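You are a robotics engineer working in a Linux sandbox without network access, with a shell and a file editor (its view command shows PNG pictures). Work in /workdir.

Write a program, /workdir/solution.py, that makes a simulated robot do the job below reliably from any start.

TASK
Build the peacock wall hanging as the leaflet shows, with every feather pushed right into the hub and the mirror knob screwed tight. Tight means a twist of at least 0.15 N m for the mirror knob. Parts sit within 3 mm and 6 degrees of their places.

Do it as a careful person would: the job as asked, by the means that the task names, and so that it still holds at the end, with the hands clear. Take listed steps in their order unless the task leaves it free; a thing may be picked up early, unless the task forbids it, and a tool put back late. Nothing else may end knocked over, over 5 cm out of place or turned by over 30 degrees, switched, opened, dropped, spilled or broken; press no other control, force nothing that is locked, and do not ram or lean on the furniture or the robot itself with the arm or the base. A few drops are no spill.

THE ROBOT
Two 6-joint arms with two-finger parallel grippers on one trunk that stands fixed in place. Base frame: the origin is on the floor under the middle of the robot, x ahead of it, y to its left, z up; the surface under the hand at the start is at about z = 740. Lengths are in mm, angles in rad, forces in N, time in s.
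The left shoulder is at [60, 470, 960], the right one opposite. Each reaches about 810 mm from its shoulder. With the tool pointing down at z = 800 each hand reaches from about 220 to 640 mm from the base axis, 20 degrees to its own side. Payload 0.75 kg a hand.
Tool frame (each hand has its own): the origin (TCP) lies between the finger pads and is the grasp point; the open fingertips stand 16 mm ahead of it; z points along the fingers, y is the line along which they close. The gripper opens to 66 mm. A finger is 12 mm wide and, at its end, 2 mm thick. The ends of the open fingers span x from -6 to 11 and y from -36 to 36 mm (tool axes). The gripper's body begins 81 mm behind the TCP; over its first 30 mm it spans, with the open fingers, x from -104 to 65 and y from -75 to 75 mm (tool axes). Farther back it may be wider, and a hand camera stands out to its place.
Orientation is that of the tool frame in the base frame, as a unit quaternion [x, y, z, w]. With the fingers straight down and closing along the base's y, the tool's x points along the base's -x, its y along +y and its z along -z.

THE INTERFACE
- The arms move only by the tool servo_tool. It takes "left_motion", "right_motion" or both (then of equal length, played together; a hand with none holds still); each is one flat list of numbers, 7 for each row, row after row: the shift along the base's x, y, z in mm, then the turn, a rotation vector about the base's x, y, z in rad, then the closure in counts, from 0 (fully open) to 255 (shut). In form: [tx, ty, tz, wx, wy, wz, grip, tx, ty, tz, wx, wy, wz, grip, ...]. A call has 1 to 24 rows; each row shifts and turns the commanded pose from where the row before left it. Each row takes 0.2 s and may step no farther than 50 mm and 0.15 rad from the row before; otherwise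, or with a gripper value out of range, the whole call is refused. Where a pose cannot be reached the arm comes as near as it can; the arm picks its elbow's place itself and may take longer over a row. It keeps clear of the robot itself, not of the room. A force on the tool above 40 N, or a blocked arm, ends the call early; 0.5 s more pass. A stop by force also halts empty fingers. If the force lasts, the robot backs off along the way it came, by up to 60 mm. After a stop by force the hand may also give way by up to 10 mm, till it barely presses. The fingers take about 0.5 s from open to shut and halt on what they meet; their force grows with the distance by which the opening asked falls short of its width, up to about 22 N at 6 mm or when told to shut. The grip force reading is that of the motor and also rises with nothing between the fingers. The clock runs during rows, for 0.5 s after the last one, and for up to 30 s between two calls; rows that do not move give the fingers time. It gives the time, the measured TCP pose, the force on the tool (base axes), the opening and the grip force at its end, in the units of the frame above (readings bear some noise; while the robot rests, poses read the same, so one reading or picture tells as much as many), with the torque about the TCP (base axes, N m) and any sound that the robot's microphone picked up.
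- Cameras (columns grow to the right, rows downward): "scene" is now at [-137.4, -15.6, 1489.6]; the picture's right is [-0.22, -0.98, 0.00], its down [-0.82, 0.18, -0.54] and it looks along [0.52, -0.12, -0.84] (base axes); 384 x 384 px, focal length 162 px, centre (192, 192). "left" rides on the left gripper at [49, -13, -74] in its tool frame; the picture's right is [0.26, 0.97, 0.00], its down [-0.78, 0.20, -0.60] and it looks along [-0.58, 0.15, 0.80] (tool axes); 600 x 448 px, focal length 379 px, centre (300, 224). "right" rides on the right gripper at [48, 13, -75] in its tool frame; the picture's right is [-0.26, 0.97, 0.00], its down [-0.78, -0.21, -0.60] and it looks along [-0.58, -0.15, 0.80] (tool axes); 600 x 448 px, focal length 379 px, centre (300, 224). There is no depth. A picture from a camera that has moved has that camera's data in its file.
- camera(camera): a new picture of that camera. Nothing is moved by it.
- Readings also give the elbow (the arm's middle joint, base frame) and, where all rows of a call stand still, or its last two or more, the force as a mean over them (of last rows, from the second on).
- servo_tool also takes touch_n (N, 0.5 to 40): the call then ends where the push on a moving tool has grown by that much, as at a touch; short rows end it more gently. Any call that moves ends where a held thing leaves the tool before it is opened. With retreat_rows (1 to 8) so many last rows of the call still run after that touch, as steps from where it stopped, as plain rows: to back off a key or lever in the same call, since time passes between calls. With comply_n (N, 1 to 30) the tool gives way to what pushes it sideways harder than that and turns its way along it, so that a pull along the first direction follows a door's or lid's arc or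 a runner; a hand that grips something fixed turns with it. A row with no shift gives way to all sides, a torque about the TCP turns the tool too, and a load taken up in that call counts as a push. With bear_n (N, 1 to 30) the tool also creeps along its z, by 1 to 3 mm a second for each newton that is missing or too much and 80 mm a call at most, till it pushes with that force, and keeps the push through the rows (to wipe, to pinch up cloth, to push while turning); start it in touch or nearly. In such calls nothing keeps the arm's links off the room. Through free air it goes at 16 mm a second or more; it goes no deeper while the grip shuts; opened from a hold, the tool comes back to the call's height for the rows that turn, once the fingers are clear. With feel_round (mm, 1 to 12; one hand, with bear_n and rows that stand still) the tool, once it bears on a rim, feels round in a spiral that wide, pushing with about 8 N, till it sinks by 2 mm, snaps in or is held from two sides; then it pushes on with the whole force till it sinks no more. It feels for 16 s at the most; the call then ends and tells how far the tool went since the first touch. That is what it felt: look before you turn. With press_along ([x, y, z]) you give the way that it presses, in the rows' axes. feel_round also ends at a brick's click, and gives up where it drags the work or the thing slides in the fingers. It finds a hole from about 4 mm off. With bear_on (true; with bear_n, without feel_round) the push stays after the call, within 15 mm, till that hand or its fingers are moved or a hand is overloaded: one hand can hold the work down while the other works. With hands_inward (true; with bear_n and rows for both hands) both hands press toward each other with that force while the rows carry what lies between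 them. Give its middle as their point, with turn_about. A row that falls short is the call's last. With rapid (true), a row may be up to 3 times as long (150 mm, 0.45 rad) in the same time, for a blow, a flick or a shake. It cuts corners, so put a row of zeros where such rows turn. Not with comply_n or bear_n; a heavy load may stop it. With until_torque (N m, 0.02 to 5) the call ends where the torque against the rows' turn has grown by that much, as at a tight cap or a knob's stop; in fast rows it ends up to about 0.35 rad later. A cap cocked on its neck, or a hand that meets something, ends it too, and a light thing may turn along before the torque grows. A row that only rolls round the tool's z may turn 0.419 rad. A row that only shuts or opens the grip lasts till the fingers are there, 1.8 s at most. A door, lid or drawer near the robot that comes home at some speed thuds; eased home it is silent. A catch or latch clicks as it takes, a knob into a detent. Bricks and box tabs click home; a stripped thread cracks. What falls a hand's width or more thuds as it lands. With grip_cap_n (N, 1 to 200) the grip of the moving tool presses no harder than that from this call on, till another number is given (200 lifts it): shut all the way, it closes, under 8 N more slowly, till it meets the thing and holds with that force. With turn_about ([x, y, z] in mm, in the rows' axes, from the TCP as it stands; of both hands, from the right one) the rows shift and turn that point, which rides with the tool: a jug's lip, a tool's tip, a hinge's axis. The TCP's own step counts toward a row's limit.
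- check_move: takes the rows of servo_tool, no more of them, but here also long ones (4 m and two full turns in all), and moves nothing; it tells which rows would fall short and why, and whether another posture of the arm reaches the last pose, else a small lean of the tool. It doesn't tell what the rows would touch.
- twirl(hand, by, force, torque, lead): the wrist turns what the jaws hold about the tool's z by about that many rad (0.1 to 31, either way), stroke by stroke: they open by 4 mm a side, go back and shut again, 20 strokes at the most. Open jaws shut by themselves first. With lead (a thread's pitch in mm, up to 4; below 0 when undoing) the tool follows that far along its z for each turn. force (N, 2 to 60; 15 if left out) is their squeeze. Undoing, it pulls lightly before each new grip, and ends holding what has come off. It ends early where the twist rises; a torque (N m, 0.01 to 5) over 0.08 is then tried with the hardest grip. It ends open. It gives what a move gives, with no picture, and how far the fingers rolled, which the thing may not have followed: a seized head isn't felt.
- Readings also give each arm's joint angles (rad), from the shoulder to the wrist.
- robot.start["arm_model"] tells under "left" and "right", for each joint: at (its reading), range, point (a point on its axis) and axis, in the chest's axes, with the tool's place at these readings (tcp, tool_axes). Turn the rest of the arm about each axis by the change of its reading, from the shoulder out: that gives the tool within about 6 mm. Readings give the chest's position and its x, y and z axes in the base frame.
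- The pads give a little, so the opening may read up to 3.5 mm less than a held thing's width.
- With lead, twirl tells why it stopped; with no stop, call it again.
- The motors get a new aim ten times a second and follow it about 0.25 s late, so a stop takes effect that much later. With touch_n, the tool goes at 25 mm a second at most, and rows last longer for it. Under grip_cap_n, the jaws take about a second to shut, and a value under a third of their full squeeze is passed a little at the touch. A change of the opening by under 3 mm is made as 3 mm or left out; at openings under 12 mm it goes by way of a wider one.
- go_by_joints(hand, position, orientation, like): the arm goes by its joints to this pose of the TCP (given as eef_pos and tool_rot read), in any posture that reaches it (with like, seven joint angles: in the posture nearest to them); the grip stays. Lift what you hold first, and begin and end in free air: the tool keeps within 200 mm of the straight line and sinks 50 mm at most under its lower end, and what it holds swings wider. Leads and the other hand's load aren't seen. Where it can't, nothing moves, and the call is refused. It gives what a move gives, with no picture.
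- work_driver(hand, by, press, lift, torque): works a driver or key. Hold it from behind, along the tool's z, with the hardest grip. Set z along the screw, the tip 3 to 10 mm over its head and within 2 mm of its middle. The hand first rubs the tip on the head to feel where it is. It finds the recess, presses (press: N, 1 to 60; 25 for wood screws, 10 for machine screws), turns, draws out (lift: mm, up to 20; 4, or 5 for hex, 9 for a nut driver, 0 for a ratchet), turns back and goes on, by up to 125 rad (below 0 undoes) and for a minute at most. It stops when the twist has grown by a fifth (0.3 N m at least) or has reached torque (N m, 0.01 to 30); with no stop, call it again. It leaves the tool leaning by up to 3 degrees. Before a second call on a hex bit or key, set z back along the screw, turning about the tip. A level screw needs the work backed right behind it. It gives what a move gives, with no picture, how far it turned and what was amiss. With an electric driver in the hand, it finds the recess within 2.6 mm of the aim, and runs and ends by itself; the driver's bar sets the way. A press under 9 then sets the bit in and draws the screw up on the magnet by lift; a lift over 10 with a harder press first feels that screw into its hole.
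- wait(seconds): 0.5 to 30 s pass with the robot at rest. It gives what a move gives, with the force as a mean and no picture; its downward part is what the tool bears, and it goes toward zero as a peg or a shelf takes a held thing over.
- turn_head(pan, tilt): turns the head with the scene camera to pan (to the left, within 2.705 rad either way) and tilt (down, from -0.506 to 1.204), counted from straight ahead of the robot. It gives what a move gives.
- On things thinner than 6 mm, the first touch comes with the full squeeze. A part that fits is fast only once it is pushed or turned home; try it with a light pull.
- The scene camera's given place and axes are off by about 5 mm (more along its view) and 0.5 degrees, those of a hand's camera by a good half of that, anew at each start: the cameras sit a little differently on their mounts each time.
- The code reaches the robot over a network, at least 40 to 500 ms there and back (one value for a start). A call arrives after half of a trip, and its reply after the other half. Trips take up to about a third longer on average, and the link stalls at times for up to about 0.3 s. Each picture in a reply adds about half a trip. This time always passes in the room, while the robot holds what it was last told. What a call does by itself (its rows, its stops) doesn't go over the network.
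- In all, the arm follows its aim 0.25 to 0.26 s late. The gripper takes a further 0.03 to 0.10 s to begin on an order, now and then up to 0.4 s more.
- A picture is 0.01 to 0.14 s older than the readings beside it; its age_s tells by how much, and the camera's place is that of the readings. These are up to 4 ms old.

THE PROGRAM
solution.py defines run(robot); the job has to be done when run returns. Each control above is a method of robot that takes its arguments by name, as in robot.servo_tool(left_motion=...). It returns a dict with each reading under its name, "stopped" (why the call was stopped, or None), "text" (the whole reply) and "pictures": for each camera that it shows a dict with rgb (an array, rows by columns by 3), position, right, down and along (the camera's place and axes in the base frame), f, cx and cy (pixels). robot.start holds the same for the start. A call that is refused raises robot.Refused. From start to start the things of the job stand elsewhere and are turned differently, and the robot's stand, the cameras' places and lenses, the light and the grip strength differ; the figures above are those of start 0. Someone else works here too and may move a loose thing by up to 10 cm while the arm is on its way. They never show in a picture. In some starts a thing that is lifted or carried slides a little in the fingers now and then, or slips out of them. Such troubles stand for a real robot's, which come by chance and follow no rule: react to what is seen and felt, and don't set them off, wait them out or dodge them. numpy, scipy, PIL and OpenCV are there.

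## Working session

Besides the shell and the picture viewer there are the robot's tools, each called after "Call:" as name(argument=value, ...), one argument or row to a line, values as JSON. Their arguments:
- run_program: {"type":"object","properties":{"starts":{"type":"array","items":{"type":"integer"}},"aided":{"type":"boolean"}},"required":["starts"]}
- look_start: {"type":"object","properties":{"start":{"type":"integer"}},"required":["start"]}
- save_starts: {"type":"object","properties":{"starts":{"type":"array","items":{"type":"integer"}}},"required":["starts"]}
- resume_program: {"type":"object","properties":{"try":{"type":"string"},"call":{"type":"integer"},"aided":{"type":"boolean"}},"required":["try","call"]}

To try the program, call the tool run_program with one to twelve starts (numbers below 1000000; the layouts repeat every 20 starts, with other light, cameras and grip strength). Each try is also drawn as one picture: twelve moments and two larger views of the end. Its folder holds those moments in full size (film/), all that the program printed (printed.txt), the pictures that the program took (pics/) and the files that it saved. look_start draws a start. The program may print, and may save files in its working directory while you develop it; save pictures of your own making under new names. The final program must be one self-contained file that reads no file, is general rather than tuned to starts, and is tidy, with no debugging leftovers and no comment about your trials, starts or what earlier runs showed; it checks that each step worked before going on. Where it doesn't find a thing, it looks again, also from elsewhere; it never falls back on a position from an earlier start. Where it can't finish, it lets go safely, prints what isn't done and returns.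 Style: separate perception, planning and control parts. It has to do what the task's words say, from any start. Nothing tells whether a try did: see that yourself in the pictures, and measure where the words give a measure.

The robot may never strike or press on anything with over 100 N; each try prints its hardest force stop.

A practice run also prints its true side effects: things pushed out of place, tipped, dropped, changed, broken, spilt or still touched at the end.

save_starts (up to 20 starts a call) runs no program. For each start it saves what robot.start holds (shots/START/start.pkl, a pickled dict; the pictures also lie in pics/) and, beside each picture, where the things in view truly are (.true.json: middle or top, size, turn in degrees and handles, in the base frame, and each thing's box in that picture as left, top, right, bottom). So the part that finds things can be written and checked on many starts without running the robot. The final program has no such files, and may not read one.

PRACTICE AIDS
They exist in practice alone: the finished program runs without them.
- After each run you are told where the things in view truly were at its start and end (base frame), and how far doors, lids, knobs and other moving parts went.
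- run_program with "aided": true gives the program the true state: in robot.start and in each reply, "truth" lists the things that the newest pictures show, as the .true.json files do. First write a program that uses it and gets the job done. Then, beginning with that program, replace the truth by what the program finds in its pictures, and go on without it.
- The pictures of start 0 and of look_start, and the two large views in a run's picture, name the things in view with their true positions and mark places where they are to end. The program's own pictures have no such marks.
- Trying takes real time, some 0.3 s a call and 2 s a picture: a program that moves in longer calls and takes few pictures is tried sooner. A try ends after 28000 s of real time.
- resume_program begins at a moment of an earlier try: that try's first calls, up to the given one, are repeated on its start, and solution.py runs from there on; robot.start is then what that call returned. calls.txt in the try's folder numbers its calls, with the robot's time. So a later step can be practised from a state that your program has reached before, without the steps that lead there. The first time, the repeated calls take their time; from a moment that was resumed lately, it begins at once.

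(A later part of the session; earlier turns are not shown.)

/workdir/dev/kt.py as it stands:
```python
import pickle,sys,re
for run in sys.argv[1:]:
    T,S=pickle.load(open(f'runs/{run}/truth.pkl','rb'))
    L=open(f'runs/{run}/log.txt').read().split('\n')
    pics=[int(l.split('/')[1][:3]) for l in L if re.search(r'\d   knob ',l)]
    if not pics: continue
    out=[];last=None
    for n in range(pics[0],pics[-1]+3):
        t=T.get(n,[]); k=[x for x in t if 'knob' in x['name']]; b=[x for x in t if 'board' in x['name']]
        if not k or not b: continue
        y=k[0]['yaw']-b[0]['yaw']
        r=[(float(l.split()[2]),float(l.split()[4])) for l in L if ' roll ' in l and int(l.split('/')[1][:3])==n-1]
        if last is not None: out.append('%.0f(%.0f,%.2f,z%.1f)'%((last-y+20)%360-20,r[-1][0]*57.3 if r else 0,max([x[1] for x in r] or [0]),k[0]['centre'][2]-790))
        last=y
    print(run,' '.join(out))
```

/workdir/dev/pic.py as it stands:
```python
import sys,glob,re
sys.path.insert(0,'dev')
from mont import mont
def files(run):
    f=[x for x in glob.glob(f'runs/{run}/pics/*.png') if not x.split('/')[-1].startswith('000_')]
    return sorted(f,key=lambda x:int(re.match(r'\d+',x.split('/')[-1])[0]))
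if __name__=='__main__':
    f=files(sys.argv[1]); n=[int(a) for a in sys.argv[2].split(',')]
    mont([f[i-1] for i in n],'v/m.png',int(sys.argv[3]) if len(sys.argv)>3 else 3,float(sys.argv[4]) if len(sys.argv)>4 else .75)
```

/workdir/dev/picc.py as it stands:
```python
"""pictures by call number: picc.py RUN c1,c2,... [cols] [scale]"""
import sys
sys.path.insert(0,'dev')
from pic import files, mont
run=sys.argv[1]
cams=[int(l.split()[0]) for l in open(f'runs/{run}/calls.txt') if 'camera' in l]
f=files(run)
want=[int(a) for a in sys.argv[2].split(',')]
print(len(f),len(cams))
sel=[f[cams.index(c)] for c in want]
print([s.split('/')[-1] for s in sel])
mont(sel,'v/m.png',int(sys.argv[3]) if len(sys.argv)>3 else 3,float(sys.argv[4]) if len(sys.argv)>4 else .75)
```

```bash
cd /workdir; sed -n 395,743p src/30_perception.py
```

```text
        return True


class Thing:
    """Something that lies flat; the belief holds its x, y, z and yaw."""
    tumbled = False

    def __init__(self, belief, shape):
        self.belief, self.shape = belief, shape

    def put(self, place, doubt):
        self.belief.reset(self, [*place[:3, 3], yaw_of(place)], doubt)
        return self

    def turn_to(self, yaw):
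        self.belief.mean[self.belief.slots[self][3]] = yaw

    def stirred(self, shift=3.0, turn=0.04):
        self.belief.loosen(self, (shift, shift, 0.05, turn))

    @property
    def place(self):
        return flat(*self.belief[self])

    @property
    def middle(self):
        return apply(self.place, self.shape.middle)

    def solids(self, place):
        return [(prism, place @ at) for prism, at in self.shape.solids]

    def covers(self, point):
        return self.shape.solids[0][0].distance(apply(inverse(self.place), point)) < 0


class Tumbled:
    """A part that lies tilted, on its edge or face down."""
    tumbled = True

    def __init__(self, shape, place):
        self.shape, self.place, self.middle = shape, place, apply(place, shape.centre)
        corners = apply(place, shape.corners)
        self.hull = Prism(cv2.convexHull(np.float32(corners[:, :2]))[:, 0], corners[:, 2].min(), corners[:, 2].max())

    def stirred(self):
        """Its pose is measured anew once it has been touched."""

    def solids(self, _place):
        return [(self.hull, np.eye(4))]


class Vision:
    """Finds things with the hand cameras, and on the way learns how far the joints' readings are off."""
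    JOINT_DOUBT = np.array([0.018, 0.012, 0.015, 0.05, 0.045, 0.045])
    JITTER = (0.2, 0.2, 0.2, 0.0012, 0.0012, 0.0012)

    def __init__(self, robot, arms):
        self.robot, self.arms, self.belief = robot, arms, Belief()
        self.mounts, self.last_joints = {}, {arm: arm.joints for arm in arms}
        for arm in arms:
            self.belief.reset(arm, np.zeros(6), self.JOINT_DOUBT)

    def shoot(self, arm):
        picture = Picture(self.robot.camera(camera=arm.side)["pictures"][arm.side])
        picture.arm, picture.joints = arm, arm.joints
        if arm not in self.mounts:
            self.mounts[arm] = self.measure_mount(picture)
        tool = inverse(self.mounts[arm])
        for side in (1, -1):
            picture.block(apply(tool, finger_corners(arm.opening, side)))
        self.belief.loosen(arm, 0.001 * np.sqrt(np.abs(arm.joints - self.last_joints[arm]).max()) * np.ones(6))
        self.belief.reset("jitter", np.zeros(6), self.JITTER)
        self.last_joints[arm] = arm.joints
        return picture

    @staticmethod
    def measure_mount(picture):
        """Where the camera sits on its hand, from how it sees the open fingers."""
        given = inverse(picture.read_pose) @ picture.arm.linkage.forward(picture.joints)
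        fit = Fit(picture, fingertip_shape(picture.arm.opening), given, (9, 9, 9, 0.008, 0.008, 0.008),
                  reaches=(36, 28, 20, 12, 8, 5, 3, 2.5))
        return inverse(fit.frame if fit.share > 0.6 else given)

    def camera(self, picture, errors=None):
        errors = np.r_[self.belief[picture.arm], self.belief["jitter"]] if errors is None else errors
        tool = stepped(picture.arm.linkage.forward(picture.joints + errors[:6]), errors[6:12])
        return tool @ self.mounts[picture.arm]

    def fit_lying(self, picture, shape, place, spread):
        """Fits a shape that lies flat within about spread of a place."""
        slots, slopes = self.belief.slots[picture.arm], picture.arm.linkage.jacobian(picture.joints)[3:5]
        tilt = np.sqrt(np.trace(slopes @ self.belief.cover[np.ix_(slots, slots)] @ slopes.T)) + 0.005
        guess = inverse(self.camera(picture)) @ place
        reach = np.clip(spread * picture.f / max(apply(guess, shape.middle)[2], 50), 5, 24)
        return Fit(picture, shape, guess, (spread, spread, 5, tilt, tilt, 0.1), np.geomspace(reach, 2.5, 5))

    def find(self, picture, shapes, centre, half_size):
        """Fits of shapes in a square round a point at the height of their tops."""
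        camera, large = self.camera(picture), shapes[0].name == "board"
        view = TopView(picture, camera, np.add(centre, UP * 10 * large), half_size, 3.0 if large else 2.0)
        fits = []
        for shape in shapes:
            for score, x, y, yaw in view.search(shape, 3 if large else 6, (5 if large else 8) * DEG):
                if score > 0.25:
                    place = flat(x, y, centre[2], yaw) @ pose(-shape.middle)
                    fits.append(self.fit_lying(picture, shape, place, 9 if large else 5))
                    fits[-1].score = score
        return fits

    def learn(self, picture, thing, fit, calibrate=True):
        """Takes in where a thing was seen; if that is far from where it lay, it has been moved."""
        def predict(values):
            return inverse(self.camera(picture, values[4:] if calibrate else None)) @ flat(*values[:4])

        keys = (thing, picture.arm, "jitter") if calibrate else (thing,)
        if not self.belief.update(keys, predict, fit, gate=22):
            seen = self.camera(picture) @ fit.frame
            thing.put(flat(*seen[:2, 3], thing.place[2, 3], yaw_of(seen)), (30, 30, 1, 0.3))
            self.belief.update(keys, predict, fit)
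        for arm in self.arms:
            arm.offsets = self.belief[arm]

    def follow(self, picture, thing, roam=0):
        """Finds a thing where it is believed to be, or else up to roam from there."""
        def merit(fit):
            turn = wrap(yaw_of(self.camera(picture) @ fit.frame) - yaw_of(thing.place))
            return fit.share * fit.matched / (1 + 0.4 * abs(turn))

        fit = self.fit_lying(picture, thing.shape, thing.place, 4)
        if not fit.convinces(0.7):
            fit = max(fit, self.fit_lying(picture, thing.shape, thing.place, 10), key=merit)
        if roam and not fit.convinces(0.6):
            fit = max([fit, *self.find(picture, [thing.shape], thing.middle, roam + 60)], key=merit)
        place = self.camera(picture) @ fit.frame
        others = [self.fit_lying(picture, thing.shape, place @ turn, 4) for turn in thing.shape.look_alikes]
        if max([fit, *others], key=merit) is not fit: log("RETRY alias", fit.matched, max(o.matched for o in others))  # DBG
        fit = max([fit, *others], key=merit)
        log("    follow", thing.shape.name, fit.matched, fit.expected)  # DBG
        seen = fit.convinces(0.5 if fit.matched < 75 else 0.36)
        if seen:
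            self.learn(picture, thing, fit)
        return seen

    def in_hand(self, picture, shape, held):
        """The fit of a held part, whose pose in the tool frame was the one given."""
        guess = inverse(self.mounts[picture.arm]) @ held
        fits = []
        for shift in (0, -5, 5):
            fits.append(Fit(picture, shape, shifted(guess, guess[:3, :3] @ held[0, :3] * shift),
                            (3, 3, 3, 0.06, 0.06, 0.08), reaches=(20, 14, 9, 5, 3, 2.5)))
        return max(fits, key=lambda fit: fit.matched)


class Bench:
    """What is known of the things on the table."""

    def __init__(self, vision):
        self.vision, self.loose, self.filled, self.last_seen = vision, [], (), {}
        self.board = self.leaflet = self.front = self.tint_of_wood = None
        self.trays, self.fixtures, self.scene_error = [], [], np.zeros(3)

    def thing(self, name, place, doubt=(30, 30, 2, 0.3)):
        return Thing(self.vision.belief, SHAPES[name]).put(place, doubt)

    def survey(self, picture):
        """Finds the board, the trays, the leaflet and the table's edge in a picture of the scene camera."""
        view = TableMap.overview(picture)
        score, x, y, yaw = view.search(SHAPES["board"], 1, 5 * DEG)[0]
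        self.tint_of_wood = TableMap.tint_round(view, (x, y))
        table = TableMap(view, self.tint_of_wood)
        trays = [table.find_box(*TRAY_HALF, (side * (table.y - y) > 150) & (table.x < 650)) for side in (1, -1)]
        leaflet = table.find_box(0, LEAFLET_HALF_WIDTH, (table.x > x + 60) & (table.x < 850) & (np.abs(table.y) < 300))
        log("survey", score, x, y, yaw / DEG, [(s, desc(t)) for s, t in trays + [leaflet]])  # DBG
        if min(score, leaflet[0], *(tray[0] for tray in trays)) < 0.5:
            return False
        self.board = self.thing("board", flat(x, y, TABLE_Z + BOARD_THICKNESS, yaw) @ pose(-SHAPES["board"].middle))
        self.trays = [self.thing("tray", place) for _, place in trays]
        self.leaflet = self.thing("leaflet", leaflet[1])
        self.fixtures = [self.leaflet, self.thing("stand", np.eye(4))]
        self.front = table.front(min(apply(tray.place, tray.shape.rim)[:, 0].min() for tray in self.trays))
        return True

    def realign(self, error):
        """Takes out the scene camera's error, as it shows in the board's place unless that has been moved."""
        if norm(error[:2] / (55, 25)) < 1:
            self.scene_error, self.front = error, self.front - error[0]
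            for thing in (*self.trays, self.leaflet):
                thing.put(shifted(thing.place, -error), (30, 30, 2, 0.3))

    def resurvey(self, picture):
        """Notes where a tray is now, if a picture of the scene camera shows that it has been moved."""
        table = TableMap(TableMap.overview(picture), self.tint_of_wood)
        for tray in self.trays:
            x, y, _ = tray.middle
            score, place = table.find_box(*TRAY_HALF, np.hypot(table.x - x, table.y - y) < 150, 90)
            place = shifted(place, -self.scene_error)
            log("resurvey", round(score, 2), desc(place), desc(tray.place))  # DBG
            if score > 0.5 and norm(step_between(tray.place, place) * (1, 1, 0, 0, 0, 200)) > 30:
                tray.put(place, (30, 30, 2, 0.3))

    def solids(self, without=()):
        """Every known solid with its pose."""
        things = [self.board, *self.trays, *self.fixtures, *self.loose]
        return [solid for thing in things if thing and thing not in without for solid in thing.solids(thing.place)]

    def ground(self, point):
        """The height of the surface that a part lies on at a point."""
        if self.board.covers(point):
            return TABLE_Z + BOARD_THICKNESS
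        return TABLE_Z + TRAY_FLOOR * any(tray.covers(point) for tray in self.trays)

    def mark(self, seat, filled):
        self.filled = tuple(other for other in SEATS if (filled if other is seat else other in self.filled))
        self.board.shape = board_with(self.filled)

    def seat_of(self, part):
        """The seat in which a loose part sticks, or None."""
        place = inverse(self.board.place) @ part.place
        return next((seat for seat in SEATS if seat.shape is part.shape and seat.has_taken(place)), None)

    def seats_near(self, part):
        """The open seats on which a loose part may be caught."""
        middle = apply(inverse(self.board.place), part.middle)
        return [seat for seat in SEATS if seat.shape is part.shape and seat not in self.filled
                and norm(middle - apply(seat.place, part.shape.middle)) < 35]

    def parts(self, shape):
        return [part for part in self.loose if part.shape is shape]

    def board_and_riders(self):
        """The board and the loose parts that lie flat on it."""
        return [self.board, *(part for part in self.loose if not part.tumbled and self.board.covers(part.middle))]

    def in_view(self, picture, thing):
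        """How many of a thing's edge samples a picture should show."""
        return len(visible_edges(picture, thing.shape, inverse(self.vision.camera(picture)) @ thing.place))

    def observe(self, picture, centre, half_size):
        """Brings the loose parts in a square round a point up to date, and the trays."""
        vision = self.vision
        for tray in self.trays:
            self.refine_tray(picture, tray)
        wanted = list({seat.shape: None for seat in SEATS if seat not in self.filled})
        fits = vision.find(picture, wanted, (*centre[:2], TABLE_Z + TRAY_FLOOR + PART_THICKNESS), half_size)
        camera, seen = vision.camera(picture), []
        taken = [(seat.shape, inverse(camera) @ self.board.place @ seat.place) for seat in self.filled]
        taken += [(part.shape, inverse(camera) @ part.place) for part in self.loose if part.tumbled]
        for fit in sorted(fits, key=lambda fit: -fit.score - fit.share):
            place = camera @ fit.frame
            log("      fit", fit.shape.name, round(fit.score, 2), fit.matched, fit.expected, desc(place))  # DBG
            if (fit.score + fit.share > 1.1 and fit.convinces()
                    and not any(fixture.covers(apply(place, fit.shape.middle)) for fixture in self.fixtures)
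                    and not any(same_spot(picture, fit.shape, fit.frame, *other) for other in taken)):
                taken.append((fit.shape, fit.frame))
                seen.append(self.record(picture, fit, place))
        for part in self.loose:
            if (part not in seen and not part.tumbled and np.abs(part.middle - centre)[:2].max() < half_size
                    and self.in_view(picture, part) > 0.5 * len(part.shape.edges) and not vision.follow(picture, part)
                    and vision.fit_lying(picture, part.shape, part.place, 4).share < 0.35):
                self.forget(part)
        log("    observe", [(p.shape.name, p.middle.round().tolist(), round(yaw_of(p.place) / DEG)) for p in seen])  # DBG

    def forget(self, part):
        self.loose = [other for other in self.loose if other is not part]
        self.last_seen[part.shape] = part.middle

    def record(self, picture, fit, place):
        middle = apply(place, fit.shape.middle)
        there = [part for part in self.loose if not part.tumbled and norm((part.middle - middle)[:2]) < 18]
        part = next((part for part in there if part.shape is fit.shape), None) or self.thing(fit.shape.name, place)
        part.put(flat(*place[:2, 3], self.ground(middle), yaw_of(place)), (10, 10, 1.5, 0.2))
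        self.vision.learn(picture, part, fit)
        if part.shape.round:
            part.turn_to(yaw_of(self.board.place))
        self.loose = [other for other in self.loose if other not in there] + [part]
        return part

    def clues(self, picture, shape):
        """What a picture shows beyond the things that are known; seated feathers have some play."""
        grounds = [(thing.shape, thing.place) for thing in (*self.trays, self.board)]
        known = [(thing.shape, thing.place) for thing in (self.board, *self.loose)]
        known += [(seat.shape, self.board.place @ seat.place @ flat(0, 0, 0, turn * DEG))
                  for seat, turn in product(self.filled, (-4, 4)) if seat.slides]
        return Clues(picture, self.vision.camera(picture), shape, grounds, known)

    def traces(self, views, centre, half_size, heights):
        """The spots round a point where views show most of a part's colour, and the area of that in square mm."""
        ticks = np.arange(-half_size, half_size + 1, 3.0)
        grid = np.stack(np.meshgrid(ticks + centre[0], ticks + centre[1], np.add(heights, TABLE_Z)), -1).reshape(-1, 3)
        x, y, _ = apply(inverse(self.leaflet.place), grid).T
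        on_table = (grid[:, 0] > max(STAND_FRONT, self.front - 40)) & (np.abs(grid[:, 1]) < STAND_HALF_WIDTH - 60)
        grid = grid[on_table & ((x < -5) | (np.abs(y) > LEAFLET_HALF_WIDTH + x))]
        amounts = np.mean([view.trace(grid) for view in views], 0)
        best = np.argsort(-amounts)[:40 * len(heights)]
        return grid[best], 9 * amounts[best].sum() / len(heights)

    def make_out(self, views, shape, centre):
        """A part that lies near a point in any way, or None."""
        heights = (5, 11, 17, 23, 30, 41, 53)
        spots, _ = self.traces(views, centre, 105, heights if self.board.covers(centre) else heights[:5])
        if not len(spots):
            return None
        place, area = find_tumbled(views, shape, spots, TABLE_Z + (50 if any(map(self.board.covers, spots)) else 17))
        log("  EXAMINED", shape.name, "area %.0f" % area, "tilt %.0f" % (np.arccos(place[2, 2].clip(-1, 1)) / DEG), desc(place), np.ptp(apply(place, shape.rim)[:, 2]).round(), apply(place, shape.corners)[:, 2].min().round())  # DBG
        _FOUND.append((_CALLS[1], len(views), shape.name, centre, place, area))  # DBG
        return Tumbled(shape, place) if area > 100 else None

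    def settled(self, part):
        """A tumbled part as one that lies flat, if it does."""
        place, rim, level = part.place, apply(part.place, part.shape.rim), self.ground(part.middle)
        if place[2, 2] < 0.99 or np.abs(rim[:, 2] - level).max() > 4.5 or np.ptp(rim[:, 2]) > 5:
            return part
        return self.thing(part.shape.name, flat(*place[:2, 3], level, yaw_of(place)), (4, 4, 1.5, 0.1))

    def refine_tray(self, picture, tray):
        """A short piece of the rim may only confirm a tray's place, for other edges look like it."""
        count = self.in_view(picture, tray)
        if count > 25:
            guesses = [(0, 0, 5), (0, 0, 12), *product((0, -20, 20), (0, -20, 20), [20])][:11 if count > 110 else 1]
            fit = max((self.vision.fit_lying(picture, tray.shape, shifted(tray.place, (x, y, 0)), spread)
                       for x, y, spread in guesses), key=lambda fit: fit.matched)
            if fit.convinces(0.6):
                tray.stirred()
                self.vision.learn(picture, tray, fit, calibrate=False)
            log("    tray", fit.matched, fit.expected, desc(tray.place))  # DBG

    def hide_behind_board(self, picture, without=None):
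        frame = inverse(self.vision.camera(picture)) @ self.board.place
        shape = board_with(tuple(seat for seat in self.filled if seat is not without))
        picture.solids = [(prism, frame @ at) for prism, at in shape.solids]
        return frame

    def check(self, picture, seat):
        """The pose of the part at a seat in the board's frame, or None if it does not show well there."""
        board = self.hide_behind_board(picture, seat)
        doubt = (4, 4, 0.15, 0.002, 0.002, 0.1) if seat.slides else (0.6, 0.6, 4, 0.03, 0.03, 0.03)
        fits = [Fit(picture, seat.shape, board @ seat.before(back), doubt) for back in (0, 5, 10, 15)]
        if seat is KNOB_SEAT and not any(fit.convinces() for fit in fits):
            cocked = (seat.before(5) @ pose(rotation=rot(heading(yaw * DEG) / 4)) for yaw in range(0, 360, 60))
            fits = [Fit(picture, seat.shape, board @ place, (2, 2, 3, 0.12, 0.12, 0.03)) for place in cocked]
        fit, picture.solids = max(fits, key=lambda fit: fit.matched), []
        log("    check", seat.shape.name, fit.matched, fit.expected, len(seat.shape.edges))  # DBG
        return inverse(board) @ fit.frame if fit.convinces() and fit.matched > 0.3 * len(seat.shape.edges) else None


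def same_spot(picture, shape, frame, other_shape, other_frame):
    """Whether two fitted shapes explain the same spot of a picture."""
    a, b = apply(frame, shape.middle), apply(other_frame, other_shape.middle)
    return norm(picture.project(a) - picture.project(b)) * a[2] / picture.f < 22
```

```bash
cd /workdir; cat build.sh; ./build.sh; cat exp/dbg.py | head -120; ls runs | tail -8
```

```text
#!/bin/bash
cd /workdir
if [ "$1" = final ]; then cat src/*.py | grep -v '# DBG$' > solution.py; else cat src/*.py exp/am.py $1 exp/dbg.py > solution.py; fi
python3 -m py_compile solution.py && rm -rf __pycache__


import pickle, io, zlib, base64, time as _time
np.set_printoptions(precision=1, suppress=True, linewidth=190)
_LOG = []
_CALLS = [0, 0]
def log(*a):
    _LOG.append("%4d/%03d " % tuple(_CALLS) + " ".join(str(x) for x in a))
_print = print
def print(*a):
    log("PRINT", *a)
def desc(T): return '[%.1f %.1f %.1f | %.1f %.1f %.1f]' % (*T[:3, 3], *(rotvec(T) / DEG))
def st(v): return '[%.1f %.1f %.1f | %.1f %.1f %.1f]' % (*v[:3], *(v[3:] / DEG))
def gd(g): return 'w%.0f lean(%.0f %.0f)' % (g.width, *np.degrees(np.arcsin(g.frame[:2, 2])))
def sounds(a): return [l for l in a.reply['text'].split('\n') if any(w in l for w in ('sound', 'click', 'thud', 'heard', 'microphone', 'crack'))]
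class _Spy:
    def __init__(self, robot): self.r = robot; self.start = robot.start; self.Refused = robot.Refused; self.truth = None
    def __getattr__(self, name):
        def call(**k):
            if _CALLS[0] > globals().get("MAX_CALLS", 1800): raise KeyboardInterrupt
            reply = getattr(self.r, name)(**k); _CALLS[0] += 1
            if name == "camera": _CALLS[1] += 1
            if reply.get("truth") and name == "camera": _TRUTH[_CALLS[1]] = reply["truth"]
            return reply
        return call
_TRUTH = {}
_FOUND = []
def _trace():
    import traceback; return "\n".join(l for l in traceback.format_exc().split("\n") if "^^" not in l)[-330:]
def _names(robot):
    d = {"robot": robot}
    d.update({"c:" + k: v for k, v in globals().items() if isinstance(v, type) and v.__module__ == Job.__module__})
    d.update({"s:" + k: v for k, v in SHAPES.items()})
    d.update({"t:%d" % i: v for i, v in enumerate(SEATS)})
    d.update({"g:%s:%d" % (k, i): g for k, v in GRASPS.items() for i, g in enumerate(v)})
    return d
def _dump(job):
    ids = {id(v): k for k, v in _names(job.robot).items()}
    class P(pickle.Pickler):
        def persistent_id(self, o):
            if isinstance(o, Shape) and id(o) not in ids: return "s:board"
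            if isinstance(o, np.ndarray) and o.ndim == 3: return "none"
            return ids.get(id(o))
    f = io.BytesIO(); P(f).dump((job, _CALLS)); open("state_%d.bin" % _CALLS[0], "wb").write(base64.b64encode(zlib.compress(f.getvalue())))
def _load(text, robot):
    names = _names(robot)
    class U(pickle.Unpickler):
        def persistent_load(self, k): return names.get(k)
    job, calls = U(io.BytesIO(zlib.decompress(base64.b64decode(text)))).load()
    _CALLS[0] = calls[0]
    job.bench.mark(None, False)
    return job
_SHOTS = {}
_shoot = Vision.shoot
def _sh(self, arm):
    p = _shoot(self, arm); job = _JOB[0]; b = job.bench; h = job.hands[arm]
    _SHOTS[_CALLS[1]] = dict(call=_CALLS[0], side=arm.side, joints=p.joints, opening=arm.opening, camera=self.camera(p), mount=self.mounts[arm], offsets=arm.offsets,
        board=b.board and b.board.place, filled=[SEATS.index(s) for s in b.filled], load=h.load and h.load.shape.name, held=h.held, loose=[(t.shape.name, t.place) for t in b.loose], trays=[t.place for t in b.trays], leaflet=b.leaflet and b.leaflet.place)
    return p
Vision.shoot = _sh
_JOB = [None]
_init = Job.__init__
def _in(self, robot): _JOB[0] = self; _init(self, robot)
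Job.__init__ = _in
_advance = Job.advance
def _adv(self, seats):
    _dump(self); _advance(self, seats)
Job.advance = _adv
_run = run
def run(robot):
    robot.start.setdefault('arm_model', AM)
    t0, c0 = _time.time(), _time.process_time()
    try:
        if "STATE" in globals():
            job = _JOB[0] = _load(STATE, _Spy(robot))
            try: globals().get("resumed", Job.build)(job)
            except Setback as e: print("Giving up:", e)
            if "resumed" not in globals(): job.withdraw(); job.report()
        else:
            _run(_Spy(robot))
    except KeyboardInterrupt: log("PRINT too many calls")
    except Exception:
        import traceback; log("PRINT CRASH", "\n".join(l for l in traceback.format_exc().split("\n") if "^^" not in l)[-330:])
    open("log.txt", "w").write("\n".join(_LOG) + "\n")
    pickle.dump((_TRUTH, _SHOTS), open("truth.pkl", "wb")); pickle.dump(_FOUND, open("found.pkl", "wb"))
    from collections import Counter
    _print("\n".join(l.replace("PRINT ", "").replace("Setback: ", "")[:75] if "CRASH" not in l else l for l in _LOG if "PRINT" in l)[-700:])
    _print(dict(Counter(l.split("RETRY ")[1] for l in _LOG if "RETRY" in l)), "moves", sum("MOVE" in l for l in _LOG), _CALLS, "real %.0f cpu %.0f" % (_time.time() - t0, _time.process_time() - c0))
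045_start3339
046_start3332
047_start3332
048_start3332
049_start3332
050_start3332
051_start3332
052_start3332
```

Call:
run_program(
  starts=[2219,3330,3332],
  aided=true,
)

```text
start 2219: the program ran to its end; ended at 1483 s after 878 calls; force stops 0; side effects: none; picture: runs/053_start2219/film.png
truly, at the start (base frame, mm): peacock board middle [496.0, -16.0, 766.0], turned -6.0 degrees; long feather middle [367.0, 312.0, 750.0], turned -87.0 degrees; short feather middle [381.0, -281.0, 750.0], turned 3.0 degrees; long feather middle [425.0, 315.0, 750.0], turned -87.0 degrees; short feather middle [384.0, -340.0, 750.0], turned 162.0 degrees; long feather middle [483.0, 319.0, 750.0], turned -87.0 degrees; short feather middle [387.0, -393.0, 750.0], turned 3.0 degrees; long feather middle [541.0, 322.0, 750.0], turned -87.0 degrees; short feather middle [391.0, -449.0, 750.0], turned 3.0 degrees; long feather middle [742.0, 288.0, 745.0], turned 136.0 degrees; peacock wing middle [494.0, -309.0, 750.0], turned -87.0 degrees; peacock wing middle [584.0, -255.0, 750.0], turned -162.0 degrees; peacock body middle [566.0, -422.0, 750.0], turned -87.0 degrees; mirror knob middle [464.0, -426.0, 752.0], turned -87.0 degrees; peacock piece tray middle [486.0, -359.0, 746.0], turned -87.0 degrees; long feather tray middle [483.0, 318.0, 746.0], turned -87.0 degrees
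truly, at the end (base frame, mm): peacock board middle [366.0, -86.0, 766.0], turned -15.0 degrees; long feather middle [278.0, -92.0, 755.0], turned 154.0 degrees; short feather middle [309.0, -84.0, 755.0], turned 136.0 degrees; long feather middle [439.0, -136.0, 755.0], turned -5.0 degrees; short feather middle [416.0, -112.0, 755.0], turned 15.0 degrees; long feather middle [377.0, -46.0, 755.0], turned 75.0 degrees; short feather middle [391.0, -76.0, 755.0], turned 55.0 degrees; long feather middle [319.0, -52.0, 755.0], turned 115.0 degrees; short feather middle [349.0, -65.0, 755.0], turned 95.0 degrees; long feather middle [424.0, -79.0, 755.0], turned 35.0 degrees; peacock wing middle [320.0, -137.0, 770.0], turned -15.0 degrees; peacock wing middle [380.0, -153.0, 770.0], turned -16.0 degrees; peacock body middle [359.0, -115.0, 780.0], turned -16.0 degrees; mirror knob middle [351.0, -140.0, 792.0], turned -91.0 degrees; peacock piece tray middle [486.0, -359.0, 746.0], turned -87.0 degrees; long feather tray middle [483.0, 319.0, 746.0], turned -87.0 degrees
 878/219 The peacock is built, and its knob is tight.
{'approach': 1, 'alias 0 5': 1, 'refit long feather': 3, 'enter left wing': 1, 'refit short feather': 2, 'press short feather': 2} moves 27 [878, 219] real 2959 cpu 103

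start 3330: the program ran to its end; ended at 1614 s after 763 calls; force stops 0; side effects: none; picture: runs/053_start3330/film.png
truly, at the start (base frame, mm): peacock board middle [421.0, -4.0, 766.0], turned 162.0 degrees; long feather middle [299.0, 315.0, 750.0], turned -87.0 degrees; short feather middle [329.0, -242.0, 750.0], turned 167.0 degrees; long feather middle [357.0, 318.0, 750.0], turned -87.0 degrees; short feather middle [341.0, -319.0, 750.0], turned -3.0 degrees; long feather middle [414.0, 321.0, 750.0], turned -87.0 degrees; short feather middle [338.0, -375.0, 750.0], turned -3.0 degrees; long feather middle [472.0, 324.0, 750.0], turned -87.0 degrees; short feather middle [336.0, -431.0, 750.0], turned -3.0 degrees; long feather middle [671.0, 310.0, 745.0], turned -130.0 degrees; peacock wing middle [434.0, -290.0, 750.0], turned -73.0 degrees; peacock wing middle [527.0, -267.0, 750.0], turned 23.0 degrees; peacock body middle [513.0, -422.0, 750.0], turned -93.0 degrees; mirror knob middle [411.0, -417.0, 752.0], turned -93.0 degrees; peacock piece tray middle [440.0, -352.0, 746.0], turned -93.0 degrees; long feather tray middle [414.0, 321.0, 746.0], turned -87.0 degrees
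truly, at the end (base frame, mm): peacock board middle [343.0, 27.0, 766.0], turned 168.0 degrees; long feather middle [286.0, 18.0, 755.0], turned -142.0 degrees; short feather middle [400.0, 28.0, 755.0], turned -42.0 degrees; long feather middle [431.0, 39.0, 755.0], turned -22.0 degrees; short feather middle [319.0, 15.0, 755.0], turned -120.0 degrees; long feather middle [335.0, -13.0, 755.0], turned -102.0 degrees; short feather middle [361.0, 8.0, 755.0], turned -82.0 degrees; long feather middle [268.0, 73.0, 755.0], turned 179.0 degrees; short feather middle [292.0, 51.0, 755.0], turned -161.0 degrees; long feather middle [392.0, -4.0, 755.0], turned -62.0 degrees; peacock wing middle [387.0, 81.0, 770.0], turned 168.0 degrees; peacock wing middle [326.0, 94.0, 770.0], turned 168.0 degrees; peacock body middle [348.0, 57.0, 780.0], turned 168.0 degrees; mirror knob middle [355.0, 83.0, 792.0], turned 109.0 degrees; peacock piece tray middle [440.0, -352.0, 746.0], turned -93.0 degrees; long feather tray middle [414.0, 321.0, 746.0], turned -87.0 degrees
 763/180 The peacock is built, and its knob is tight.
{'press long feather': 1, 'alias 0 2': 1, 'press left wing': 2, 'enter right wing': 1, 'refit knob': 1, 'approach': 2} moves 21 [763, 180] real 3346 cpu 72

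start 3332: the program ran to its end; ended at 1504 s after 825 calls; force stops 0; side effects: none; picture: runs/053_start3332/film.png
truly, at the start (base frame, mm): peacock board middle [510.0, -46.0, 766.0], turned -169.0 degrees; long feather middle [364.0, 259.0, 750.0], turned -86.0 degrees; short feather middle [410.0, -251.0, 750.0], turned 164.0 degrees; long feather middle [422.0, 263.0, 750.0], turned -86.0 degrees; short feather middle [395.0, -316.0, 750.0], turned 158.0 degrees; long feather middle [480.0, 267.0, 750.0], turned -86.0 degrees; short feather middle [405.0, -385.0, 750.0], turned -5.0 degrees; long feather middle [537.0, 271.0, 750.0], turned -86.0 degrees; short feather middle [401.0, -440.0, 750.0], turned -5.0 degrees; long feather middle [736.0, 340.0, 745.0], turned -136.0 degrees; peacock wing middle [477.0, -317.0, 750.0], turned -4.0 degrees; peacock wing middle [602.0, -361.0, 750.0], turned -171.0 degrees; peacock body middle [578.0, -439.0, 750.0], turned -95.0 degrees; long feather tray middle [480.0, 267.0, 746.0], turned -86.0 degrees; peacock piece tray middle [508.0, -366.0, 746.0], turned -95.0 degrees
truly, at the end (base frame, mm): peacock board middle [392.0, -80.0, 766.0], turned -163.0 degrees; long feather middle [404.0, -118.0, 755.0], turned -73.0 degrees; short feather middle [336.0, -84.0, 755.0], turned -131.0 degrees; long feather middle [303.0, -76.0, 755.0], turned -153.0 degrees; long feather middle [450.0, -83.0, 755.0], turned -34.0 degrees; short feather middle [376.0, -101.0, 755.0], turned -91.0 degrees; long feather middle [463.0, -26.0, 755.0], turned 7.0 degrees; long feather middle [346.0, -115.0, 755.0], turned -112.0 degrees; peacock wing middle [403.0, -11.0, 770.0], turned -163.0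 degrees; peacock wing middle [344.0, -30.0, 770.0], turned -163.0 degrees; peacock body middle [382.0, -51.0, 780.0], turned -162.0 degrees; mirror knob middle [375.0, -25.0, 791.0], turned -111.0 degrees; peacock piece tray middle [508.0, -365.0, 746.0], turned -95.0 degrees; long feather tray middle [480.0, 267.0, 746.0], turned -86.0 degrees
 356/109 stopped in row 3 (right hand): the held thing left the tool; the c
 372/114 the long feather is not where it was
 825/202 The peacock is built, and its knob is tight.
{'approach': 1} moves 27 [825, 202] real 2814 cpu 92
```

```bash
cd /workdir; python3 dev/ver.py 053; python3 dev/kt.py 053; grep -n "MOVE\|RETRY\|PRINT" runs/053_start2219/log.txt | cut -c1-190
```

```text
194:  36/016 MOVE right board [493.1 -56.9 752.3 | 0.0 0.0 -5.6] w6 lean(0 10) cost 0.4 [433.1 -56.9 752.3 | 0.0 0.0 -5.6] 
204:  50/019 MOVE right board [433.4 -61.4 752.3 | 0.0 0.0 -6.3] w6 lean(0 -0) cost 0.0 [403.4 -51.4 752.3 | 0.0 0.0 -6.3] 
213:  63/022 MOVE right board [405.3 -55.1 752.3 | 0.0 0.0 -7.9] w6 lean(0 -0) cost 0.0 [365.3 -55.1 752.3 | 0.0 0.0 -7.9] 
222:  76/025 MOVE right board [363.5 -58.9 752.3 | 0.0 0.0 -8.9] w6 lean(0 -0) cost 0.0 [363.5 -98.9 752.3 | 0.0 0.0 -8.9] 
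231:  90/028 MOVE right short feather [417.9 -345.4 745.0 | 0.0 0.0 162.8] w24 lean(0 -0) cost 0.0 seat 0 
284: 116/036 MOVE right short feather [352.5 -279.1 745.8 | 0.0 0.0 3.6] w24 lean(0 -0) cost 0.0 seat 3 
323: 140/044 MOVE right short feather [362.9 -448.5 744.8 | 0.0 0.0 3.5] w24 lean(0 -0) cost 0.5 seat 2 
362: 164/052 MOVE right short feather [356.4 -391.7 745.2 | 0.0 0.0 3.8] w24 lean(10 -0) cost 1.1 seat 1 
419: 194/062 MOVE left long feather [480.6 375.1 744.9 | 0.0 0.0 -86.6] w30 lean(0 -0) cost 0.0 seat 6 
456: 219/070 MOVE left long feather [538.1 378.5 744.8 | 0.0 0.0 -86.7] w30 lean(0 -0) cost 0.0 seat 7 
490: 244/078 MOVE left long feather [437.7 193.8 744.8 | 0.0 0.0 95.8] w7 lean(0 -0) cost 5.5 [319.5 143.0 740.0 | -0.0 -0.0 -90.0] 
507: 246/079 RETRY approach
582: 263/087 MOVE left long feather [423.5 373.3 744.8 | 0.0 0.0 -86.6] w30 lean(0 -0) cost 4.0 [319.5 143.0 740.0 | -0.0 -0.0 -90.0] 
602: 279/091 MOVE right long feather [320.2 141.9 740.0 | -0.0 -0.0 -90.1] w30 lean(0 -0) cost 0.0 seat 4 
640: 305/099 MOVE left long feather [782.6 257.6 739.8 | 0.0 0.0 136.3] w30 lean(-28 -11) cost 15.7 [529.5 -113.0 740.0 | 0.0 0.0 90.0] 
654: 324/103 MOVE right long feather [529.5 -111.2 740.0 | 0.0 0.0 90.0] w30 lean(20 -3) cost 7.0 seat 5 
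676: 341/108 RETRY alias 0 5
689: 351/111 MOVE right board [351.2 -120.8 751.9 | 0.0 0.0 -10.6] w6 lean(0 0) cost 0.0 [381.2 -110.8 751.9 | 0.0 0.0 -10.6] 
697: 365/114 MOVE left long feather [365.0 368.9 745.4 | 0.0 0.0 -86.6] w30 lean(0 -0) cost 0.0 seat 8 
742: 393/123 RETRY refit long feather
745: 393/123 RETRY refit long feather
748: 393/123 RETRY refit long feather
761: 397/125 MOVE right long feather [414.5 -106.7 751.9 | 0.0 0.0 -1.9] w30 lean(0 -0) cost 0.0 seat 4 
805: 413/130 MOVE right long feather [407.7 -84.3 751.5 | 0.0 0.0 39.6] w30 lean(10 -2) cost 0.9 seat 5 
846: 429/135 MOVE left long feather [385.4 -74.1 751.8 | 0.0 0.0 79.5] w30 lean(0 -0) cost 0.0 seat 6 
917: 454/143 MOVE right left wing [516.7 -336.1 745.3 | 0.0 0.0 -86.5] w40 lean(-0 0) cost 0.0 seat 10 
970: 481/150 RETRY enter left wing
983: 492/154 MOVE right right wing [621.4 -260.0 744.6 | -0.0 -0.0 -162.0] w0 lean(-7 7) cost -1.5 [607.7 -286.8 744.6 | -0.0 -0.0 -162.0] 
998: 499/155 MOVE right right wing [607.7 -286.8 744.6 | -0.0 -0.0 -162.0] w42 lean(0 0) cost 0.3 seat 9 
1064: 528/166 MOVE right body [552.8 -420.8 745.7 | 0.0 0.0 -86.7] w40 lean(-0 -0) cost 0.0 seat 11 
1107: 556/177 RETRY refit short feather
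1134: 560/179 MOVE right short feather [409.0 -99.5 751.4 | 0.0 0.0 18.7] w24 lean(-10 -0) cost 0.7 seat 0 
1167: 578/185 RETRY refit short feather
1191: 582/187 MOVE left short feather [392.8 -82.6 751.4 | 0.0 0.0 58.9] w24 lean(-20 -3) cost 2.7 seat 1 
1218: 594/191 RETRY press short feather
1222: 596/192 RETRY press short feather
1259: 610/197 MOVE right knob [464.1 -426.8 744.6 | 0.0 0.0 -11.7] w27 lean(0 -0) cost 0.0 seat 12 
1576: 878/219 PRINT The peacock is built, and its knob is tight.Traceback (most recent call last):
  File "/workdir/dev/ver.py", line 30, in <module>
    T,S=pickle.load(open(f'runs/{run}/truth.pkl','rb'))
                    ~~~~^^^^^^^^^^^^^^^^^^^^^^^^^^^^^^
FileNotFoundError: [Errno 2] No such file or directory: 'runs/053/truth.pkl'
Traceback (most recent call last):
  File "/workdir/dev/kt.py", line 3, in <module>
    T,S=pickle.load(open(f'runs/{run}/truth.pkl','rb'))
                    ~~~~^^^^^^^^^^^^^^^^^^^^^^^^^^^^^^
FileNotFoundError: [Errno 2] No such file or directory: 'runs/053/truth.pkl'
```

```bash
cd /workdir; python3 dev/ver.py 053_start2219 053_start3330 053_start3332; python3 dev/kt.py 053_start2219 053_start3330 053_start3332; cat dev/ver.py; sed -n 975,1000p runs/053_start2219/log.txt | cut -c1-200
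```

```text
053_start2219 tilt 0 seen 13 missing [] max 1.7 mm 1 deg
053_start3330 tilt 0 seen 13 missing [] max 1.8 mm 2 deg
053_start3332 tilt 0 seen 13 missing [] max 1.2 mm 2 deg
053_start2219 311(309,0.16,z7.0) 312(309,0.16,z6.0) 314(309,0.12,z5.0) 317(309,0.18,z4.0) 314(309,0.16,z3.0) 314(309,0.15,z2.0) 286(284,0.44,z2.0) 0(0,0.00,z2.0)
053_start3330 305(309,0.13,z7.0) 305(309,0.12,z6.0) 310(309,0.14,z5.0) 312(309,0.14,z4.0) 314(309,0.15,z3.0) 314(309,0.16,z2.0) 299(309,0.28,z2.0) 0(43,0.32,z2.0) 0(0,0.00,z2.0)
053_start3332 312(309,0.15,z7.0) 312(309,0.13,z6.0) 316(309,0.17,z5.0) 319(309,0.11,z4.0) 313(309,0.18,z3.0) 315(309,0.16,z2.0) 286(284,0.43,z1.0) 0(0,0.00,z1.0)
"""errors of the parts against their seats, from true middles and yaws"""
exec(open('dev/lib.py').read())
import re
def errors(things):
    b=[t for t in things if t[0]=='peacock board'][0]
    R=rot_z(b[2]*DEG); B=pose(np.array(b[1])*(1,1,0)-R@np.r_[SHAPES['board'].middle[:2],0]+750*UP,R)
    out={}
    for name,c,yaw in things:
        key={'peacock wing':'wing','peacock body':'body','mirror knob':'knob'}.get(name,name)
        cand=[]
        for i,s in enumerate(SEATS):
            if key in s.shape.name:
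                want=B@s.place; m=apply(want,s.shape.centre)
                cand.append((norm(m-c),i,0 if s.shape.round else wrap(yaw*DEG-yaw_of(want))/DEG))
        if cand: e,i,a=min(cand); out[i]=(e,a)
    return out
def show(tag,things):
    e=errors(things); print(tag,'seen %d'%len(e),'missing',[i for i in range(13) if i not in e],'max %.1f mm'%max(v[0] for v in e.values()),'%.0f deg'%max(abs(v[1]) for v in e.values()))
if __name__=='__main__':
    if sys.argv[1]=='text':
        for line in open(sys.argv[2]):
            if line.strip():
                tag,rest=line.split(':',1); th=[]
                for item in rest.split(';'):
                    k,*v=item.split(); v=list(map(float,v))
                    th.append(({'B':'peacock board','L':'long feather','S':'short feather','W':'peacock wing','Y':'peacock body','K':'mirror knob'}[k],np.array(v[:3]),v[3]))
                show(tag,th)
    else:
        for run in sys.argv[1:]:
            T,S=pickle.load(open(f'runs/{run}/truth.pkl','rb'))
            n=max(sorted(T)[-3:],key=lambda n:(len(T[n]),n))
            tl=max([t.get('tilt') or 0 for k in T for t in T[k] if t['name']=='peacock board'])
            show(run+' tilt %d'%tl,[(t['name'],np.array(t['centre']),t['yaw']) for t in T[n]])
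 485/152     follow board 101 133
 485/152   sight [-0.7 -0.5 4.8 | 0.3 -0.4 0.3] board moved [0.7 0.4 0.0 | 0.0 0.0 0.1]
 487/153     in hand 60 95 [-0.1 0.0 -0.1 | 0.1 -0.2 -0.1] 39.0
 487/153     follow board 102 130
 487/153   sight [-0.3 -0.6 0.6 | 0.0 0.1 0.0] board moved [-0.4 -0.4 -0.0 | 0.0 0.0 -0.0]
 492/154     follow board 165 219
 492/154     check left wing 66 102 120
 492/154   review 10 left wing [-0.1 -0.1 0.2 | -0.1 0.2 -0.2] error 0.4
 492/154 MOVE right right wing [621.4 -260.0 744.6 | -0.0 -0.0 -162.0] w0 lean(-7 7) cost -1.5 [607.7 -286.8 744.6 | -0.0 -0.0 -162.0] 
 492/154     route 0 inf 24
 494/155     tray 54 63 [485.1 -356.5 740.6 | 0.0 0.0 3.1]
 494/155       fit right wing 0.91 86 107 [619.3 -259.5 747.1 | 0.0 0.0 -162.0]
 494/155       fit right wing 0.37 17 97 [563.3 -241.0 743.2 | -0.0 0.0 1.3]
 494/155       fit right wing 0.32 14 118 [601.8 -255.7 743.3 | 0.0 -0.0 179.3]
 494/155       fit body 0.28 6 60 [627.9 -297.3 745.5 | 0.0 0.0 72.3]
 494/155       fit body 0.27 6 78 [607.0 -308.2 744.8 | -0.0 -0.0 47.5]
 494/155       fit body 0.29 3 112 [585.1 -295.8 745.3 | 0.0 0.0 42.0]
 494/155       fit body 0.28 3 164 [515.0 -242.0 744.9 | 0.0 0.0 -71.5]
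 494/155       fit body 0.29 0 117 [551.0 -313.8 745.0 | 0.0 -0.0 -8.0]
 494/155       fit body 0.27 1 166 [531.3 -240.2 745.3 | 0.0 0.0 -71.2]
 494/155     observe [('right wing', [584.0, -253.0, 756.0], -162)]
 494/155     route 0 inf 24
 497/155   holding [596.0 -229.1 768.8 | 172.1 -41.4 15.1] [-1.9 -1.6 -1.4 | -0.6 0.3 -0.3] [-9.6, -5.1, 9.3]
 499/155 MOVE right right wing [607.7 -286.8 744.6 | -0.0 -0.0 -162.0] w42 lean(0 0) cost 0.3 seat 9 
 499/155     route 0 inf 24
 501/156     tray 75 82 [483.2 -357.8 740.8 | 0.0 0.0 3.0]
```

```bash
cd /workdir; sed -n '395,465p' runs/045_start2219/calls.txt | cut -c1-150; cat runs/045_start2219/printed.txt; grep -n "def tray_shape" -A14 src/20_models.py; grep -n "def closing_points" -B3 -A10 src/20_models.py
```

```text
395 736.0 s servo_tool
396 736.2 s camera
397 741.7 s servo_tool
398 741.8 s camera
399 744.3 s servo_tool
400 744.4 s camera
401 746.6 s servo_tool
402 746.8 s camera
403 748.8 s servo_tool
404 748.9 s camera
405 750.1 s servo_tool
406 751.7 s servo_tool
407 753.8 s servo_tool
408 755.5 s servo_tool
409 755.6 s camera
410 760.3 s servo_tool
411 760.5 s camera
412 762.8 s servo_tool
413 763.0 s camera
414 764.9 s servo_tool
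415 767.0 s servo_tool
416 773.2 s servo_tool
417 774.1 s servo_tool
418 775.7 s servo_tool
419 777.8 s servo_tool
420 782.3 s servo_tool
421 782.5 s camera
422 785.4 s servo_tool
423 785.5 s camera
424 790.6 s servo_tool
425 790.8 s camera
426 799.1 s servo_tool
427 801.1 s servo_tool
428 801.3 s camera
429 803.6 s servo_tool
430 803.7 s camera
431 805.7 s servo_tool
432 808.0 s servo_tool
433 810.0 s servo_tool
434 815.5 s servo_tool
435 816.4 s servo_tool
436 816.5 s camera
437 819.8 s servo_tool
438 819.9 s camera
439 823.4 s servo_tool
440 823.5 s camera
441 829.1 s servo_tool
442 831.0 s servo_tool
443 831.1 s camera
444 842.1 s servo_tool
445 844.6 s servo_tool
446 846.5 s servo_tool
447 847.9 s servo_tool
448 850.6 s servo_tool
449 856.9 s servo_tool
450 858.3 s servo_tool
451 863.9 s servo_tool
452 869.3 s servo_tool
453 871.6 s servo_tool
454 872.6 s servo_tool
455 874.7 s servo_tool
456 875.5 s servo_tool
457 877.2 s servo_tool
458 879.5 s servo_tool
459 881.5 s servo_tool
460 883.4 s servo_tool
461 883.5 s camera
462 887.6 s servo_tool
463 887.7 s camera
464 893.4 s servo_tool
465 895.4 s servo_tool
Setback: the board is not where it was
Setback: the fingers missed the right wing
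Setback: the fingers did not get round the right wing
Setback: the fingers missed the right wing
Setback: the fingers did not get round the right wing
The peacock is built, and its knob is tight.
280:def tray_shape():
281-    shape, outer, inner = Shape("tray"), rectangle(*TRAY_HALF), rectangle(*TRAY_HALF - 5)
282-    shape.add_solid(outer, 0, TRAY_FLOOR)
283-    shape.add_patch(outer, TRAY_HEIGHT, "grey")
284-    shape.add_solid(np.r_[outer, outer[:1], inner[:1], inner[::-1]], TRAY_FLOOR, TRAY_HEIGHT)
285-    shape.add_path(outer, TRAY_HEIGHT, "grey", "wood", closed=True, step=5, wall=TRAY_HEIGHT)
286-    return shape
287-
288-
289-def leaflet_shape():
290-    """A flight of steps round the leaning sheet. Its origin is the middle of its foot, and x runs back."""
291-    shape = Shape("leaflet")
292-    for level in np.arange(0, LEAFLET_HEIGHT, 50):
293-        shape.add_solid(rectangle(100, LEAFLET_HALF_WIDTH) + (100 + level * LEAFLET_LEAN, 0), level, level + 50)
294-    return shape
333-
334-
335-@cache
336:def closing_points(opening, width):
337-    """Points all over the way that the fingers' ends take as they shut on something of a width."""
338-    points = np.vstack([hand_points(gap) for gap in range(opening, width - 1, -3)])
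339-    return points[points[:, 2] > 0]
340-
341-
342-FINGERTIP = np.array([3.3, 0.0, 15.7])
343-SHAPES = {shape.name: shape for shape in (
344-    board_shape(), tray_shape(), leaflet_shape(), stand_shape(),
345-    feather_shape("short feather", **SHORT_FEATHER), feather_shape("long feather", **LONG_FEATHER),
346-    wing_shape("right wing", 1), wing_shape("left wing", -1), body_shape(), knob_shape())}
```

```bash
cd /workdir; python3 dev/picc.py 045_start2219 413,430,437,443,461,463 3 0.7
```

```text
221 221Traceback (most recent call last):
  File "/workdir/dev/picc.py", line 10, in <module>
    sel=[f[cams.index(c)] for c in want]
           ~~~~~~~~~~^^^
ValueError: 437 is not in list
```

View /workdir/v/m.png

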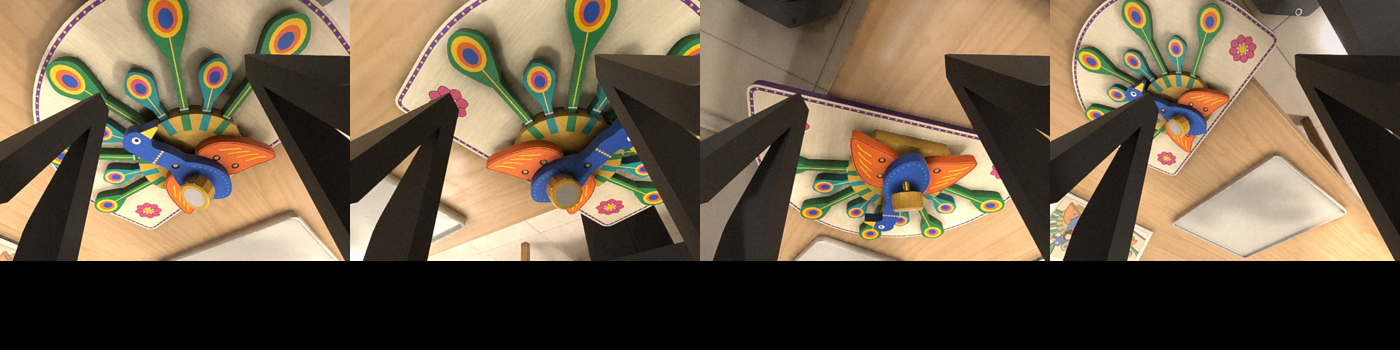

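```bash
cd /workdir; python3 dev/picc.py 045_start2219 413,430,438,443,461,463 3 0.7
```

```text
221 221
['460_right.png', '478_right.png', '487_right.png', '492_right.png', '511_right.png', '513_right.png']
```

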